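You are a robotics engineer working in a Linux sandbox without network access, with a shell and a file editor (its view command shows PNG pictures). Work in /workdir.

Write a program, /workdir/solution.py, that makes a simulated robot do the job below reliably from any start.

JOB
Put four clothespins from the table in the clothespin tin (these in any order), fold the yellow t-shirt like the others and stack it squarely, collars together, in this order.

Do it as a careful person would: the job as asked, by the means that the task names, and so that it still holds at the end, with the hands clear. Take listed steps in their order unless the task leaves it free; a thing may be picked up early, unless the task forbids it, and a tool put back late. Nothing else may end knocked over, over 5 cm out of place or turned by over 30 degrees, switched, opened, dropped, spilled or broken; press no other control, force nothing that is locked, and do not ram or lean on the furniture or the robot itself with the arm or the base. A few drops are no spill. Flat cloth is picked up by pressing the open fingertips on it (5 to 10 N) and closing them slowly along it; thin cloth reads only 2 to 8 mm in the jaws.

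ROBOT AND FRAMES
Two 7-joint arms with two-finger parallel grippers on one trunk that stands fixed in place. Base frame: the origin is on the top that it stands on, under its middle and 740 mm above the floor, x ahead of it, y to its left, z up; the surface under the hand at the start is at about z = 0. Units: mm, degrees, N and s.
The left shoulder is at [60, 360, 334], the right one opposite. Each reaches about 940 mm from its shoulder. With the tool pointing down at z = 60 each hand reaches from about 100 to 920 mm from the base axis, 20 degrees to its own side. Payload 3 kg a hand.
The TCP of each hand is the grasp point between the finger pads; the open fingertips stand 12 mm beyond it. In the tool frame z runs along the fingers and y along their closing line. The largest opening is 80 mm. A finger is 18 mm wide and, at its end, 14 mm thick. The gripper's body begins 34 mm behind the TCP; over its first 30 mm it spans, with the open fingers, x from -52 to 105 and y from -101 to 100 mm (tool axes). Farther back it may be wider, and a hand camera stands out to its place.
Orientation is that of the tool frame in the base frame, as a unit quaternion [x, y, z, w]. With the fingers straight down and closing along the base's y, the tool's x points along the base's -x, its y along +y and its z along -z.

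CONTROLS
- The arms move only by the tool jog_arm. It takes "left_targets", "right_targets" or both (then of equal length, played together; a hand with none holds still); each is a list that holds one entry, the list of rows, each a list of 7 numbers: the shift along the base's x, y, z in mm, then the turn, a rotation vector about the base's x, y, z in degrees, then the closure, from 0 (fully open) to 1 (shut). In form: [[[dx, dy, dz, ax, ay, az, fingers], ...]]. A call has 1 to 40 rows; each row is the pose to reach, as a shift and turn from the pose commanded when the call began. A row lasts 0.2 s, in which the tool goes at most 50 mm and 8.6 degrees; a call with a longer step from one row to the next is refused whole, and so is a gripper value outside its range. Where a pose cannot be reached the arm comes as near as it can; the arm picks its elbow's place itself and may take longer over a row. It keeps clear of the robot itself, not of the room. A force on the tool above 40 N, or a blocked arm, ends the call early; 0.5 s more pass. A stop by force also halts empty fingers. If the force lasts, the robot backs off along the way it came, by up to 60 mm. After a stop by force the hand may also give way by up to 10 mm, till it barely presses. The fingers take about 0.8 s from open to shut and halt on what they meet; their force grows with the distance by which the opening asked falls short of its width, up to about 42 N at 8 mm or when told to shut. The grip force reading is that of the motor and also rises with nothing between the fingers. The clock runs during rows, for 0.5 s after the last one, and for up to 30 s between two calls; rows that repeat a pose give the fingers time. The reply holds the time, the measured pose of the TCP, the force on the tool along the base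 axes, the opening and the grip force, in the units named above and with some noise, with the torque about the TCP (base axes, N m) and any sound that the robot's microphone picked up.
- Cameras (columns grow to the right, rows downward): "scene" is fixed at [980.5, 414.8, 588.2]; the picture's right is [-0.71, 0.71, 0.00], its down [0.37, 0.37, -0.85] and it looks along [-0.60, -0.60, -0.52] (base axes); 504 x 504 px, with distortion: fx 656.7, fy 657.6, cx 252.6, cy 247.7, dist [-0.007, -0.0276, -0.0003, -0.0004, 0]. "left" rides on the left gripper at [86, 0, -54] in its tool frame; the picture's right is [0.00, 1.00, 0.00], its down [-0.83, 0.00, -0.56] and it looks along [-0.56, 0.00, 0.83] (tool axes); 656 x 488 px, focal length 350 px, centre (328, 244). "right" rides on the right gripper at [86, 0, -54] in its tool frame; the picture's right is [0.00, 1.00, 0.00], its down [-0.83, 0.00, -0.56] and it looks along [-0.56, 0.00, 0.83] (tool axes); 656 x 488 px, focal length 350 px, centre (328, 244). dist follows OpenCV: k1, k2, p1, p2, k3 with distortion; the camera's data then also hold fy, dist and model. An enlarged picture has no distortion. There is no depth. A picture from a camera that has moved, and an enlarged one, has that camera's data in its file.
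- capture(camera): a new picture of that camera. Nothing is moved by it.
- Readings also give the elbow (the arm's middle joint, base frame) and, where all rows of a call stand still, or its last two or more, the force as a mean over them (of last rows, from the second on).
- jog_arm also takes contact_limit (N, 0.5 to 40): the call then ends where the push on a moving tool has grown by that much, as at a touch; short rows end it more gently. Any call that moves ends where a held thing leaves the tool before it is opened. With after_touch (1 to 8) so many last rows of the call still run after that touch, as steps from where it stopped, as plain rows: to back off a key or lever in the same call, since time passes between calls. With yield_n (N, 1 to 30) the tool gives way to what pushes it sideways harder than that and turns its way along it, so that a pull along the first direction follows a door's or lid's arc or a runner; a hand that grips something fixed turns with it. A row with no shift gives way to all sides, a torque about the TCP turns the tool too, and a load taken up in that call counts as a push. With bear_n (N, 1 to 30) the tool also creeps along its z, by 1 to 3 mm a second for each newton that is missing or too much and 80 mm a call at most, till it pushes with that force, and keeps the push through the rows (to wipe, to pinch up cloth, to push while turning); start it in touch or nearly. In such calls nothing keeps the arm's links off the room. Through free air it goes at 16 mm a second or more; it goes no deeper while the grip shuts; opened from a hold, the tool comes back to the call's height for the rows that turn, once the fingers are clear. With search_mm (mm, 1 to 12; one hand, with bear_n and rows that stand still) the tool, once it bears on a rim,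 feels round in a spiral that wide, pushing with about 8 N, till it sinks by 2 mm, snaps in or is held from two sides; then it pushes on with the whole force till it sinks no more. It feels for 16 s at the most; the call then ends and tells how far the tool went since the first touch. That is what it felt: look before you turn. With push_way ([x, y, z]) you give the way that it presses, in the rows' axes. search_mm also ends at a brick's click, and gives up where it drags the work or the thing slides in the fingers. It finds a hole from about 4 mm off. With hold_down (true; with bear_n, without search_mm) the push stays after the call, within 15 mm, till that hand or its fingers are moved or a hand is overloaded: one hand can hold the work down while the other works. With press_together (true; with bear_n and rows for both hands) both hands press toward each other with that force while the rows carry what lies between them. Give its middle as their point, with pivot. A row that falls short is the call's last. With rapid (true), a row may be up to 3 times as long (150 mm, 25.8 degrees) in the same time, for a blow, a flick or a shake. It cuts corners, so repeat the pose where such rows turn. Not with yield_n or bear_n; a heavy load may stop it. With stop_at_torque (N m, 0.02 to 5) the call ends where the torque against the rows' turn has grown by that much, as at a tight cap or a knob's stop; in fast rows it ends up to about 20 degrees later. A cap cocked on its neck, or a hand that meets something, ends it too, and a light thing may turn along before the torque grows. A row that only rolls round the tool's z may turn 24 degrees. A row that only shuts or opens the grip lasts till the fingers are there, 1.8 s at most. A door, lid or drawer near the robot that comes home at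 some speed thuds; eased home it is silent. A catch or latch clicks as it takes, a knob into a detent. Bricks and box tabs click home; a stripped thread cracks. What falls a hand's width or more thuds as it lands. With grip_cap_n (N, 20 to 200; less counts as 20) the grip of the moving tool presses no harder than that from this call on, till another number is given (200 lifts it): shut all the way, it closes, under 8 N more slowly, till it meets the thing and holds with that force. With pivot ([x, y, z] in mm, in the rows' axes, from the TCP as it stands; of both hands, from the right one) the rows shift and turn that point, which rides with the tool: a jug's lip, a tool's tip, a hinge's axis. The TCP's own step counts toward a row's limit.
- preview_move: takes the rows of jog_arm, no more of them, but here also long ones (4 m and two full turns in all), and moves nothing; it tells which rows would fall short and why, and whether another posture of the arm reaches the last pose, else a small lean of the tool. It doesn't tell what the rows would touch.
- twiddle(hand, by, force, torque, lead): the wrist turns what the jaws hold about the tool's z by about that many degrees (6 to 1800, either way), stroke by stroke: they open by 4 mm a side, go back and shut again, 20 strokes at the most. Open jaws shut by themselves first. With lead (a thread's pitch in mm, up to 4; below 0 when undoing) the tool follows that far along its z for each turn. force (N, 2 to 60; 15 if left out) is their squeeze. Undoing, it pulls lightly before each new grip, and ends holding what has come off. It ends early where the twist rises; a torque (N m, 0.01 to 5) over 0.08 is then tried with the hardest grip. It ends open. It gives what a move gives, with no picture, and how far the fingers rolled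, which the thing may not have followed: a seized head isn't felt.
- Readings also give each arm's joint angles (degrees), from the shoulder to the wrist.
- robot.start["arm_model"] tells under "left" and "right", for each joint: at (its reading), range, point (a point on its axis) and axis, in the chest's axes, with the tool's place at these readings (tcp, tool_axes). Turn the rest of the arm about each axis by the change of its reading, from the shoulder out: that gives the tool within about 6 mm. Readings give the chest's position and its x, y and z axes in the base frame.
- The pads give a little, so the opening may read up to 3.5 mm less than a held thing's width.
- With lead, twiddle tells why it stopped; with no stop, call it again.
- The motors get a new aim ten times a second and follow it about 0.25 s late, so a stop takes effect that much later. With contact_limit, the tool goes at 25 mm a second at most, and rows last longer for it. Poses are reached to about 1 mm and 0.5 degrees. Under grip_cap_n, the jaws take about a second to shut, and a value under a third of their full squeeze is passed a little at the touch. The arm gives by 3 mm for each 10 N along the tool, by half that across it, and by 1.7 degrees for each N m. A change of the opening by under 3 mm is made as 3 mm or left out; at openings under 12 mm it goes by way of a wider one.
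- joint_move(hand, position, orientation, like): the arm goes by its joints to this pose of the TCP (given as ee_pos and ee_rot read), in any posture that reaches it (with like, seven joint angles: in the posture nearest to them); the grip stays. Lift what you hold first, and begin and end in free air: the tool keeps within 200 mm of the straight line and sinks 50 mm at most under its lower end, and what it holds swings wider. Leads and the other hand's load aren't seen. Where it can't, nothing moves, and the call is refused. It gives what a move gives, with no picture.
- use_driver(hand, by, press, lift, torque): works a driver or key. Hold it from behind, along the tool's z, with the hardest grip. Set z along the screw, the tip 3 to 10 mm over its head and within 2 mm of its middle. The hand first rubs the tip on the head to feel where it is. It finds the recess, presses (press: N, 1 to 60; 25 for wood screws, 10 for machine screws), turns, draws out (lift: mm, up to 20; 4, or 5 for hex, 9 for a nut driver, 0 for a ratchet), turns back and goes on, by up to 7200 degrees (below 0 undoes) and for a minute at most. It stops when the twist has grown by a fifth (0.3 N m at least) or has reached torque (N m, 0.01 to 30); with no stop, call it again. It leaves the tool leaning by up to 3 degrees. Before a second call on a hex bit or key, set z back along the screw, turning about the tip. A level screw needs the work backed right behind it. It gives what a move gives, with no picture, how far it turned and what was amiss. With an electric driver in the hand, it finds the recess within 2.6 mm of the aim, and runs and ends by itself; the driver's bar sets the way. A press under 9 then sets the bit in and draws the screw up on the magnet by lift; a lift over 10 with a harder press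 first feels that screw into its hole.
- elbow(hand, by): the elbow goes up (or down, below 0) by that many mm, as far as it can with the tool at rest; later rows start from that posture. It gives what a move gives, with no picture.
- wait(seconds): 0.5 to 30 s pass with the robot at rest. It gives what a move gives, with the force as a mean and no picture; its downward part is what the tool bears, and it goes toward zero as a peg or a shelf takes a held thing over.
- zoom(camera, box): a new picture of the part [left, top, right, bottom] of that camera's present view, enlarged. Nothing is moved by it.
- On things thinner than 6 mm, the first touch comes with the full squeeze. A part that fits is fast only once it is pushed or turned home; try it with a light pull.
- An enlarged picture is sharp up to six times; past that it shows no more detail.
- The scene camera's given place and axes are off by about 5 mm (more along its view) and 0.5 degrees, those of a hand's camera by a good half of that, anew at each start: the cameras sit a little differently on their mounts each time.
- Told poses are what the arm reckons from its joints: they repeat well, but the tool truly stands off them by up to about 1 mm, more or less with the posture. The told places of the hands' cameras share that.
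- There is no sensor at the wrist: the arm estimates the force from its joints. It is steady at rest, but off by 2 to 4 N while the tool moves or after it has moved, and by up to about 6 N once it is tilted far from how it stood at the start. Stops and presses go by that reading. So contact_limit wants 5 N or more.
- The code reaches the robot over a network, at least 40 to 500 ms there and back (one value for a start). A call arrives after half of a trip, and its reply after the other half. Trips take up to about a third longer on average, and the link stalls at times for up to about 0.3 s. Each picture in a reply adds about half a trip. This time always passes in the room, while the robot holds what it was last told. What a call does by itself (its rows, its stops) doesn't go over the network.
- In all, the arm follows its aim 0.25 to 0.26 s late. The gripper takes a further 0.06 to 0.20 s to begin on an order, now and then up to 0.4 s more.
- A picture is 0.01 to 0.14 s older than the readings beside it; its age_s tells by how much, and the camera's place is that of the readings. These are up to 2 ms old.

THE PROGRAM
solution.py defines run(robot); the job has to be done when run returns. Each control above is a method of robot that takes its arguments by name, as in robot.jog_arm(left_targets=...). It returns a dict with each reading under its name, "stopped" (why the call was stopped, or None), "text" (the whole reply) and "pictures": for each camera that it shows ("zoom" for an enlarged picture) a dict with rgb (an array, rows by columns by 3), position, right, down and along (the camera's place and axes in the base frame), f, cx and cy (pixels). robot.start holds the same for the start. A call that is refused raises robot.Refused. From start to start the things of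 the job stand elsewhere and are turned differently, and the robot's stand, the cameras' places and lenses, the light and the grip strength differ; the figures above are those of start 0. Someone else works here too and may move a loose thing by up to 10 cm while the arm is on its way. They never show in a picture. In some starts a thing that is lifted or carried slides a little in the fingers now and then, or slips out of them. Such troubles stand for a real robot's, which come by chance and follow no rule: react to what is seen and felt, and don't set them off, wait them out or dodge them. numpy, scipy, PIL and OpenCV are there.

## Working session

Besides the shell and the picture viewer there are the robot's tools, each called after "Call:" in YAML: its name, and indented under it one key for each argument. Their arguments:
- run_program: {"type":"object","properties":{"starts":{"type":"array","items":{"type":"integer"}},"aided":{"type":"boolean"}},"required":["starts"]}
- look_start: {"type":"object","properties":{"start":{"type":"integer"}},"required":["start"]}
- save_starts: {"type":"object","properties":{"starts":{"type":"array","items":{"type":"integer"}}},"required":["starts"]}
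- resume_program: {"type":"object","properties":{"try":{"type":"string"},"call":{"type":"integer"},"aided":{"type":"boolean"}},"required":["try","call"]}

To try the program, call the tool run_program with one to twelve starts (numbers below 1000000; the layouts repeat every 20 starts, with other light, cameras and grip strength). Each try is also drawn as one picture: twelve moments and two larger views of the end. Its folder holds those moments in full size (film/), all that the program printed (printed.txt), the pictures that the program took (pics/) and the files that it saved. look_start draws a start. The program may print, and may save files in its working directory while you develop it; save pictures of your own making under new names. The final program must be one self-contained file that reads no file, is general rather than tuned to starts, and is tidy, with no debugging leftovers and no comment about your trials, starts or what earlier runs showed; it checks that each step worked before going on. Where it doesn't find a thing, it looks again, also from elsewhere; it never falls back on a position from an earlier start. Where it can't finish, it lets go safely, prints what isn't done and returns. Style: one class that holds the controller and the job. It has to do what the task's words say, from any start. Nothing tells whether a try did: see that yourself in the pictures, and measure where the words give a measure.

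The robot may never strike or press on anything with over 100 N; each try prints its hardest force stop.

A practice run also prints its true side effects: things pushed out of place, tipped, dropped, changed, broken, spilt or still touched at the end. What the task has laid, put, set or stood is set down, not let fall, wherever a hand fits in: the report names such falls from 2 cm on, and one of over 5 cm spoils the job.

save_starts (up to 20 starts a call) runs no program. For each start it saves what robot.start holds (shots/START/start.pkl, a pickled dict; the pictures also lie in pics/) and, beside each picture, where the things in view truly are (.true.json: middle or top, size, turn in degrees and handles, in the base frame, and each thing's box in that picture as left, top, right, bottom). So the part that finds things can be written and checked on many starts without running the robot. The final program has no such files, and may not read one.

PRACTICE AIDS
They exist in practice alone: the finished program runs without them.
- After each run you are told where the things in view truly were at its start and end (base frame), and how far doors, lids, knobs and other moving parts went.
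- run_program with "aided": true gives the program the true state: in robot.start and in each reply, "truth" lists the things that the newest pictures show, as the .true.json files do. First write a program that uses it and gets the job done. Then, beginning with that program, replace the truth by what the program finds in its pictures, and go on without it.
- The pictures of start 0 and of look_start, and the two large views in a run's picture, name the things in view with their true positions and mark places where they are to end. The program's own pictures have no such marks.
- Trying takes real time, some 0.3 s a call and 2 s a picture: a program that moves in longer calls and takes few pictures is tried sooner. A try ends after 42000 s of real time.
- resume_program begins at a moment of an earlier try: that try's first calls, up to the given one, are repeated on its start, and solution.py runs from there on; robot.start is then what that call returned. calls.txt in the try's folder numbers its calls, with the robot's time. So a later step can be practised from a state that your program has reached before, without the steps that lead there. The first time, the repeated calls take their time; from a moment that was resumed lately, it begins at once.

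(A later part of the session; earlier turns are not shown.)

```bash
cd /workdir; ls dev runs; wc -l dev/job.py
```

```text
dev:
__pycache__
act.py
arm.py
cloth.py
exp0.py
exp1.py
exp10.py
exp2.py
exp3.py
exp4.py
exp5.py
exp6.py
exp7.py
exp8.py
exp9.py
fake.py
jit.py
job.py
job_v1.py
job_v3.py
lib.py
mont.py
realpics.py
runfake.py
sheet.py
sheet2.py
tail.py

runs:
002_start1
003_start0
004_start0
004_start1
004_start3
005_start16
005_start2
006_start0
007_start24
007_start25
007_start26
007_start27
007_start28
007_start29
007_start30
007_start31
007_start32
007_start33
007_start35
007_start38
008_start0
008_start1
008_start3
008_start5
009_start41
009_start42
009_start44
009_start46
009_start47
009_start53
010_start3
011_start3
012_start60
012_start61
012_start64
012_start67
012_start69
012_start72
013_start82
013_start83
013_start85
013_start88
013_start93
013_start96
964 dev/job.py
```

```bash
cd /workdir; sed -n 1,420p dev/job.py
```

```text
"""Put the clothespins in their tin, then fold the yellow t-shirt and stack it on the pile.

Lengths are in mm and angles in degrees, in the base frame.  A hand's yaw is the heading from
its camera to its fingers; the fingers close across that heading.
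"""
import cv2
import numpy as np
from scipy.interpolate import CubicHermiteSpline
from scipy.spatial.transform import Rotation

SIDE = {'left': 1, 'right': -1}
OTHER = {'left': 'right', 'right': 'left'}
SHOULDER = np.array([60.0, 360.0, 333.0])
CAMERA = np.array([86.0, 0.0, -54.0])
FINGER_ROW = 330                        # below this row a hand camera shows the fingers
TIP = 12                                # height of the TCP when the fingertips touch the table
TABLE = (130, 724, -404, 780)           # the part of the table top to work on: x and y limits
PIN = (106, 16)
TIN = (150, 85)
TIN_HEIGHT = 50
TIN_PARK = np.array([365.0, -347.0])    # where the tin waits while the shirt needs the table
PILE = (229, 189)
PILE_HEIGHT = 42
REST_JOINTS = (0, -17, 0, 143, 0, 52, -60)
# Half of the flat shirt's outline, as (way from the hem, way from the middle line).
SHIRT = np.array([(0, 159), (250, 157), (233, 192), (313, 244), (387, 138), (427, 54), (410, 0)])


class Housework:
    """The controller of both arms and the job they do."""

    def __init__(self, robot):
        self.robot = robot
        self.now = robot.start
        self.aim = {hand: dict(self.present(hand), opening=80.0) for hand in SIDE}
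        self.camera_shift = {hand: self.finger_offset(robot.start['pictures'][hand])
                             for hand in SIDE}
        self.errors = RuntimeError, robot.Refused
        self.tin = self.tin_home = None     # these are frames: a middle and a heading
        self.pile = self.pile_home = None
        self.pile_under_shirt = None        # the pile's frame as seen from the shirt that hides it

    # ------------------------------------------------------------------ geometry

    @staticmethod
    def way(heading):
        """The unit vector in the table's plane with this heading."""
        return np.array([np.cos(np.radians(heading)), np.sin(np.radians(heading))])

    @staticmethod
    def heading(vector):
        return np.degrees(np.arctan2(vector[1], vector[0]))

    @staticmethod
    def nearest(angle, to, period=180):
        """The angle, give or take whole periods, that lies nearest to another."""
        return to + (angle - to + period / 2) % period - period / 2

    @staticmethod
    def upright(yaw, pitch=0):
        """Fingers down; a positive pitch swings them toward the camera's side."""
        return Rotation.from_euler('ZY', [yaw, pitch + 180], degrees=True)

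    def orientation(self, hand, at, yaw, pitch):
        """The tool's orientation; with no pitch given it leans as little as its reach needs."""
        if pitch is not None:
            return self.upright(yaw, pitch)
        out = np.array(at[:2]) - SHOULDER[:2] * (1, SIDE[hand])
        leans = np.radians(sorted(range(-50, 70), key=abs))
        wrist_out = np.linalg.norm(out) - 207 * np.sin(leans) - 88 * np.cos(leans)
        wrist_up = at[2] + 207 * np.cos(leans) - 88 * np.sin(leans) - SHOULDER[2]
        span = np.hypot(wrist_out, wrist_up)
        lean = leans[np.argmax((wrist_out > 170) & (span > 215) & (span < 675))]
        axis = np.array([out[1], -out[0], 0]) / np.linalg.norm(out)
        return Rotation.from_rotvec(axis * lean) * self.upright(yaw)

    # ------------------------------------------------------------------ moving

    def place(self, hand):
        return np.array(self.now[hand + '_ee_pos'], float)

    def turn(self, hand):
        return Rotation.from_quat(self.now[hand + '_ee_rot'])

    def width(self, hand):
        return self.now[hand + '_grip_width']

    def present(self, hand):
        """The aim that keeps a hand where it is."""
        facing = self.heading(self.turn(hand).apply([0, 1, 0])) - 90
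        return dict(at=self.place(hand), yaw=self.nearest(facing, -60 * SIDE[hand], 360), pitch=None)

    def jog(self, rows, **options):
        """Play rows for one hand or both; tells whether the call ran to its end."""
        targets = {hand + '_targets': [np.asarray(r, float).tolist()] for hand, r in rows.items()}
        self.now = self.robot.jog_arm(**targets, **options)
        return not self.now['stopped']

    def plan(self, legs, step):
        """The poses and openings, row by row, that lead each hand through the legs."""
        hands = [hand for hand in SIDE if any(hand in leg for leg in legs)]
        track = {hand: [(self.place(hand), self.turn(hand), self.aim[hand]['opening'])]
                 for hand in hands}
        for leg in legs:
            spans, count = {}, 1
            for hand in hands:
                aim = self.aim[hand]
                at, turn, opening = track[hand][-1]
                swing = np.radians([0, 0, leg.get(hand, {}).get('yaw', aim['yaw']) - aim['yaw']])
                aim.update(leg.get(hand, {}))
                shift = tilt = np.zeros(3)
                if {'at', 'yaw', 'pitch'} & set(leg.get(hand, ())):
                    goal = self.orientation(hand, aim['at'], aim['yaw'], aim['pitch'])
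                    shift = aim['at'] - at
                    tilt = (goal * (Rotation.from_rotvec(swing) * turn).inv()).as_rotvec()
                spans[hand] = shift, swing, tilt, aim['opening'] - opening
                spin = np.degrees(np.linalg.norm(swing + tilt))
                count = max(count, int(max(np.linalg.norm(shift) / step, spin / 8.1)) + 1)
            for hand, (shift, swing, tilt, widen) in spans.items():
                at, turn, opening = track[hand][-1]
                track[hand] += [(at + shift * t,
                                 Rotation.from_rotvec(tilt * t) * Rotation.from_rotvec(swing * t) * turn,
                                 opening + widen * t) for t in np.arange(1, count + 1) / count]
        return track

    def move(self, *legs, step=46, **options):
        """Go through legs, each {hand: changes to its aim}; tells whether no touch ended it.

        Only a move with a contact limit may be stopped.  Any other stop, and falling short
        of the goal, is an error.
        """
        track = self.plan(legs, step)
        while len(next(iter(track.values()))) > 1:
            rows = {hand: np.array([[*(at - start), *(turn * facing.inv()).as_rotvec(degrees=True),
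                                     np.clip(1 - opening / 80, 0, 1)] for at, turn, opening in rest[:40]])
                    for hand, ((start, facing, _), *rest) in track.items()}
            count = min(np.cumprod(np.linalg.norm(r[:, 3:6], axis=1) < 170).sum() for r in rows.values())
            track = {hand: poses[count:] for hand, poses in track.items()}
            ended = self.jog({hand: r[:count] for hand, r in rows.items()}, **options)
            if not ended or any(np.linalg.norm(self.place(hand) - poses[0][0]) > 20
                                for hand, poses in track.items()):
                for hand in track:
                    self.aim[hand].update(self.present(hand), pitch=self.aim[hand]['pitch'])
                if not ended and 'contact_limit' in options:
                    return False
                raise RuntimeError('a move fell short: %s' % self.now['stopped'])
        return True

    def above(self, hand, height, **changes):
        """An aim straight over the hand's present one."""
        return dict(at=(*self.aim[hand]['at'][:2], height), **changes)

    def camera_at(self, at, pitch=30):
        """An aim that puts the hand's camera at a place; at pitch 30 it looks straight down."""
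        return dict(at=at - self.upright(0, pitch).apply(CAMERA), yaw=0, pitch=pitch)

    @staticmethod
    def aside(hand, yaw=60):
        """An aim out of the other hand's way and out of its view."""
        return dict(at=(480, 380 * SIDE[hand], 270), yaw=-yaw * SIDE[hand], pitch=None)

    def withdraw(self, *hands):
        """Take hands out to their own sides, and set right an elbow that has swung over."""
        hands = [hand for hand in hands if np.linalg.norm(self.place(hand) - self.aside(hand)['at']) > 5]
        if hands:
            self.move({hand: self.aside(hand) for hand in hands})
        for hand in hands:
            if abs(self.now[hand + '_joint angles'][2]) > 25:
                self.now = self.robot.joint_move(hand=hand, position=self.now[hand + '_ee_pos'],
                                                 orientation=self.now[hand + '_ee_rot'],
                                                 like=list(REST_JOINTS))

    def let_go(self):
        """Set down whatever the hands hold and take them clear."""
        for hand in SIDE:
            self.aim[hand].update(self.present(hand))
        holding = [hand for hand in SIDE if self.aim[hand]['opening'] == 0]
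        if holding:
            shift = min(0, 620 - max(self.place(hand)[0] for hand in holding))
            self.move({hand: dict(at=self.place(hand) + (shift, 0, 0)) for hand in holding},
                      {hand: dict(at=np.minimum(self.place(hand) + (shift, 0, 0), (1e3, 1e3, 90)))
                       for hand in holding})
            self.move({hand: self.above(hand, TIP + 10) for hand in holding}, contact_limit=12)
            self.move({hand: self.above(hand, self.place(hand)[2] + 4) for hand in holding},
                      {hand: dict(opening=24) for hand in holding})
        self.move({hand: self.above(hand, max(self.place(hand)[2], 130)) for hand in SIDE})
        self.withdraw(*SIDE)

    # ------------------------------------------------------------------ seeing

    @staticmethod
    def finger_offset(picture):
        """How far the camera sits off the fingers' middle, from their mirror line."""
        grey = np.log(cv2.GaussianBlur(picture['rgb'], (0, 0), 1.2).mean(2) + 10)
        edges = np.clip(cv2.Sobel(grey, -1, 1, 0)[345:430], -0.5, 0.5)
        shifts = np.arange(-40, 41)
        likeness = [-(edges * np.roll(edges[:, ::-1], shift, 1)).sum() for shift in shifts]
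        return (shifts[np.argmax(likeness)] - 1) / 2 * 105 / picture['f']

    def look(self, hand):
        picture = dict(self.robot.capture(camera=hand)['pictures'][hand])
        picture['position'] = picture['position'] - picture['right'] * self.camera_shift[hand]
        return picture

    @staticmethod
    def from_above(picture, height, area=TABLE, cell=2):
        """The picture on a level plane: log colours, which cells it shows, and their places."""
        grid = np.stack(np.meshgrid(np.arange(area[0], area[1], cell),
                                    np.arange(area[2], area[3], cell), indexing='ij'), -1)
        rays = np.dstack([grid, np.full(grid.shape[:2], height)]) - picture['position']
        depth = np.maximum(rays @ picture['along'], 1)
        column = (picture['cx'] + picture['f'] * (rays @ picture['right']) / depth).astype('f4')
        row = (picture['cy'] + picture['f'] * (rays @ picture['down']) / depth).astype('f4')
        seen = (column > 1) & (column < picture['rgb'].shape[1] - 2) & (row > 1) & (row < FINGER_ROW)
        rgb = cv2.remap(cv2.GaussianBlur(picture['rgb'], (0, 0), 0.7), column, row, cv2.INTER_LINEAR)
        seen &= (grid[..., 0] < TABLE[1] + 12 + height) & (grid[..., 1] > TABLE[2] - 8)
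        return np.log(rgb.astype('f4') + 6), seen, grid.astype(float)

    @staticmethod
    def tints(colours, seen):
        """How much redder and how much less blue than the table's wood each cell is."""
        red, warm = colours[..., 0] - colours[..., 1], colours[..., 1] - colours[..., 2]
        wood = seen & (red > 0.08) & (red < 0.55) & (warm - red < 0.25)
        if not wood.any():
            return red - 0.25, warm - 0.3
        return red - np.median(red[wood]), warm - np.median(warm[wood])

    def yellow(self, colours, seen):
        """Which cells are yellow; where the light is glaring, a pale yellow counts."""
        red, warm = self.tints(colours, seen)
        green = np.exp(colours[..., 1])
        return ((warm - red > np.where(green > 250, 0.1, 0.22)) & ((warm > 0.12) | (green > 215))
                & (red > -0.45) & (green > 24) & seen)

    def find_boxes(self, field, grid, size, rim, headings):
        """Rate each cell as the middle of a rectangle that is set inside its rim and clear outside."""
        cell = grid[1, 0, 0] - grid[0, 0, 0]
        reach = int((np.hypot(*size) / 2 + rim + 6) / cell)
        offsets = np.dstack(np.mgrid[-reach:reach + 1, -reach:reach + 1]) * cell
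        scores = []
        for heading in headings:
            outside = np.maximum(abs(offsets @ self.way(heading)) - size[0] / 2,
                                 abs(offsets @ self.way(heading + 90)) - size[1] / 2)
            inner, outer = (np.clip((rim / 2 - abs(outside - middle)) / cell + 0.5, 0, 1)
                            for middle in (-rim / 2, rim / 2 + 1))
            kernel = (inner / inner.sum() - outer / outer.sum()).astype('f4')
            scores.append(cv2.filter2D(field.astype('f4'), -1, kernel,
                                       borderType=cv2.BORDER_CONSTANT))
        return np.max(scores, 0), np.asarray(headings)[np.argmax(scores, 0)]

    def find_box(self, field, grid, size, rim, least):
        """The middle and heading of the best such rectangle, or None if it rates too low."""
        headings = np.arange(0, 180, 4.0)
        for _ in range(2):
            score, heading = self.find_boxes(field, grid, size, rim, headings)
            best = np.unravel_index(score.argmax(), score.shape)
            headings = heading[best] + np.arange(-3, 4.0)
        return (grid[best], heading[best]) if score[best] > least else None

    def within(self, grid, box, size, margin):
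        """Which places lie in a rectangle, given by its middle and heading, or near it."""
        offsets = grid - box[0]
        return ((abs(offsets @ self.way(box[1])) < size[0] / 2 + margin)
                & (abs(offsets @ self.way(box[1] + 90)) < size[1] / 2 + margin))

    @staticmethod
    def around(middle, reach):
        return middle[0] - reach, middle[0] + reach, middle[1] - reach, middle[1] + reach

    def find_tin(self, picture, area=(200, 730, -420, 200), cell=2):
        """The tin stands where both its foot and its rim would show red in the picture."""
        red = []
        for height in (2, TIN_HEIGHT):
            colours, seen, grid = self.from_above(picture, height, area, cell)
            mask = np.uint8((self.tints(colours, seen)[0] > 0.25) & seen)
            for outline in cv2.findContours(mask, cv2.RETR_EXTERNAL, cv2.CHAIN_APPROX_SIMPLE)[0]:
                cv2.fillConvexPoly(mask, cv2.convexHull(outline), 1)
            red.append(np.where(seen, mask, np.nan))
        tin = self.find_box(np.nan_to_num(np.fmin(*red), nan=0.5), grid, TIN, 6, 0.42)
        return tin and (tin[0], self.nearest(tin[1], self.tin[1] if self.tin else 90))

    def find_pins(self, picture, area=TABLE, cell=2, headings=np.arange(0, 180, 4.0)):
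        """The middle and heading of each clothespin that lies on the table outside the tin."""
        colours, seen, grid = self.from_above(picture, PIN[1] * 0.7, area, cell)
        levels = np.uint8(colours * 45)
        levels[~seen] = np.median(levels[seen], 0)
        wood = (cv2.medianBlur(levels, 80 // cell + 1) + 0.5) / 45
        lift = colours - wood
        light = lift[..., 1] + lift[..., 2]
        headroom = np.clip(0.6 * (np.log(261) - wood[..., 1:]).sum(2), 0.12, 0.5)
        pale = np.clip(np.minimum(light, 3 * (light - 2 * lift[..., 0])) / headroom, 0, 1) * seen
        score, heading = self.find_boxes(pale, grid, PIN, 8, headings)
        score[self.within(grid, self.tin, TIN, 5)] = 0
        score[cv2.erode(np.uint8(seen), np.ones((30 // cell,) * 2)) == 0] = 0
        heap = cv2.erode(np.uint8(self.yellow(colours, seen)), np.ones((40 // cell,) * 2))
        score[cv2.dilate(heap, np.ones((60 // cell,) * 2)) > 0] = 0
        pins = []
        while score.max() > 0.5:
            best = np.unravel_index(score.argmax(), score.shape)
            pins.append((grid[best], heading[best]))
            score[self.within(grid, pins[-1], (160, 0), 14)] = 0
        return pins

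    @staticmethod
    def largest_patch(mask):
        """The largest connected part of a mask, with its holes filled."""
        mask = cv2.morphologyEx(np.uint8(mask), cv2.MORPH_CLOSE, np.ones((5, 5)))
        mask = cv2.morphologyEx(mask, cv2.MORPH_OPEN, np.ones((3, 3)))
        outlines = cv2.findContours(mask, cv2.RETR_EXTERNAL, cv2.CHAIN_APPROX_NONE)[0]
        mask[:] = 0
        if outlines:
            cv2.drawContours(mask, [max(outlines, key=cv2.contourArea)], 0, 1, cv2.FILLED)
        return mask > 0

    def find_shirt(self, picture, height=5):
        """The places that the yellow shirt covers, and whether its red print shows."""
        colours, seen, grid = self.from_above(picture, height, (130, 800, -420, 780))
        red, warm = self.tints(colours, seen)
        ink = (red - warm > 0.22) & (red > 0.05) & seen & ~self.within(grid, self.tin, TIN, 45)
        mask = self.largest_patch(self.yellow(colours, seen) | ink)
        if mask.sum() < 1500:
            raise RuntimeError('the yellow shirt is not in view')
        return grid[mask], (mask & ink).sum() > 110

    def local(self, places, frame):
        """Places as (along, across) in a frame that is given by its origin and heading."""
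        return (places - frame[0]) @ np.array([self.way(frame[1]), self.way(frame[1] + 90)]).T

    def world(self, frame, along, across):
        return frame[0] + along * self.way(frame[1]) + across * self.way(frame[1] + 90)

    def rectangle(self, places, toward):
        """The tightest rectangle round places, headed within 45 degrees of a heading; its size."""
        middle, _, angle = cv2.minAreaRect(np.float32(places))
        frame = np.array(middle), self.nearest(angle, toward, 90)
        return frame, np.ptp(self.local(places, frame), axis=0)

    def find_pile(self, picture):
        """The blue shirt's middle and the heading of its collar, where its outline is notched."""
        colours, seen, grid = self.from_above(picture, PILE_HEIGHT - 8, (200, 800, -200, 780))
        blue = grid[self.largest_patch((colours[..., 2] - colours[..., 0] > 0.15) & seen)]
        if len(blue) * 4 < 0.7 * PILE[0] * PILE[1]:
            return None
        frame, size = self.rectangle(blue, 0)
        frame = frame[0], frame[1] + 90 * (size[1] > size[0])
        along = self.local(blue, frame)[:, 0]
        collar_ahead = (along > along.max() - 16).sum() < (along < along.min() + 16).sum()
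        return frame[0], self.nearest(frame[1] + 180 * (not collar_ahead), 180, 360)

    def find_hem(self, cloth):
        """Match the hem, the sides and the start of the sleeves to the cloth's outline.

        Gives the hem's middle with the heading to the collar, and a rating that is near 1
        where all of them show.
        """
        cell, reach = 5, 78
        corner = cloth.mean(0) - cell * 70
        mask = np.zeros((140, 140), 'u1')
        mask[tuple(np.clip(np.rint((cloth - corner) / cell).astype(int), 0, 139).T)] = 1
        depth = sum(cv2.distanceTransform(side, cv2.DIST_L2, 3) for side in (mask, 1 - mask))
        on_rim = np.exp(-(depth * cell / 14) ** 2)
        offsets = np.dstack(np.mgrid[-reach:reach + 1, -reach:reach + 1]) * cell

        def mean(field, weights):
            return cv2.filter2D(np.float32(field), -1, np.float32(weights / weights.sum()),
                                borderType=cv2.BORDER_CONSTANT)

        def rate(heading):
            along, across = np.moveaxis(self.local(offsets, (0, heading)), -1, 0)
            out = np.maximum(-along, abs(across) - SHIRT[1, 1])
            sleeves = (abs(out - 35) < 25) & (abs(along - 290) < 58)
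            score = (mean(on_rim, (abs(out) < 3) * np.clip(1 - along / 240, 0, 1))
                     + mean(mask, (out < -15) & (along < 240)) - 1
                     - np.sqrt(abs(mean(mask, (abs(out - 42) < 28) & (along < 190))))
                     + sum(np.minimum(mean(mask, sleeves & (across * side > 0)), 0.12)
                           for side in (1, -1)))
            return score.max(), heading, corner + cell * np.array(divmod(score.argmax(), 140))

        rough = max(map(rate, range(0, 360, 6)))[1]
        score, heading, middle = max(map(rate, rough + np.arange(-3, 4)))
        return (middle, self.nearest(heading, 0, 360)), score

    @staticmethod
    def edge(flat, at):
        """How far places reach in their first coordinate, near a value of their second."""
        return flat[abs(flat[:, 1] - at) < 6, 0].max(initial=-999)

    def flaws(self, cloth, frame):
        """By how much the spread shirt's length, sides and shoulders miss the flat outline."""
        flat = self.local(cloth, frame)
        top = [self.edge(flat, across) - np.interp(abs(across), *SHIRT[:2:-1].T[::-1])
               for across in range(-120, 121, 10)]
        sides = [self.edge(flat[:, ::-1] * (side, 1), along) - SHIRT[1, 1]
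                 for along in range(30, 171, 20) for side in (1, -1)]
        return -np.median(top), np.abs(sides).max(), np.abs(top - np.median(top)).max()

    # ------------------------------------------------------------------ clothespins

    def survey_pins(self):
        """Look down with the right hand, from elsewhere if need be; finds the tin and the pins."""
        for view in ((510, -150, 500), (450, -220, 570), (520, -20, 570)):
            self.move({'right': self.camera_at(view, 24), 'left': self.aside('left')})
            picture = self.look('right')
            tin = self.find_tin(picture)
            if tin:
                self.tin = tin
                return self.find_pins(picture)
        raise RuntimeError('the tin is not in view')

    def room_beside(self, pin, others):
        """The distance from a pin's middle to the nearest other pin."""
        along = np.linspace(-0.5, 0.5, 12)[:, None] * PIN[0]
        return min([np.linalg.norm(middle + along * self.way(heading) - pin[0], axis=1).min()
                    for middle, heading in others] + [100])

    def lower(self, hand, height):
        """Go down gently to a height; tells whether nothing was in the way."""
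        for _ in range(2):
            self.move({hand: self.above(hand, height)}, contact_limit=12)
            if self.place(hand)[2] < height + 4:
```

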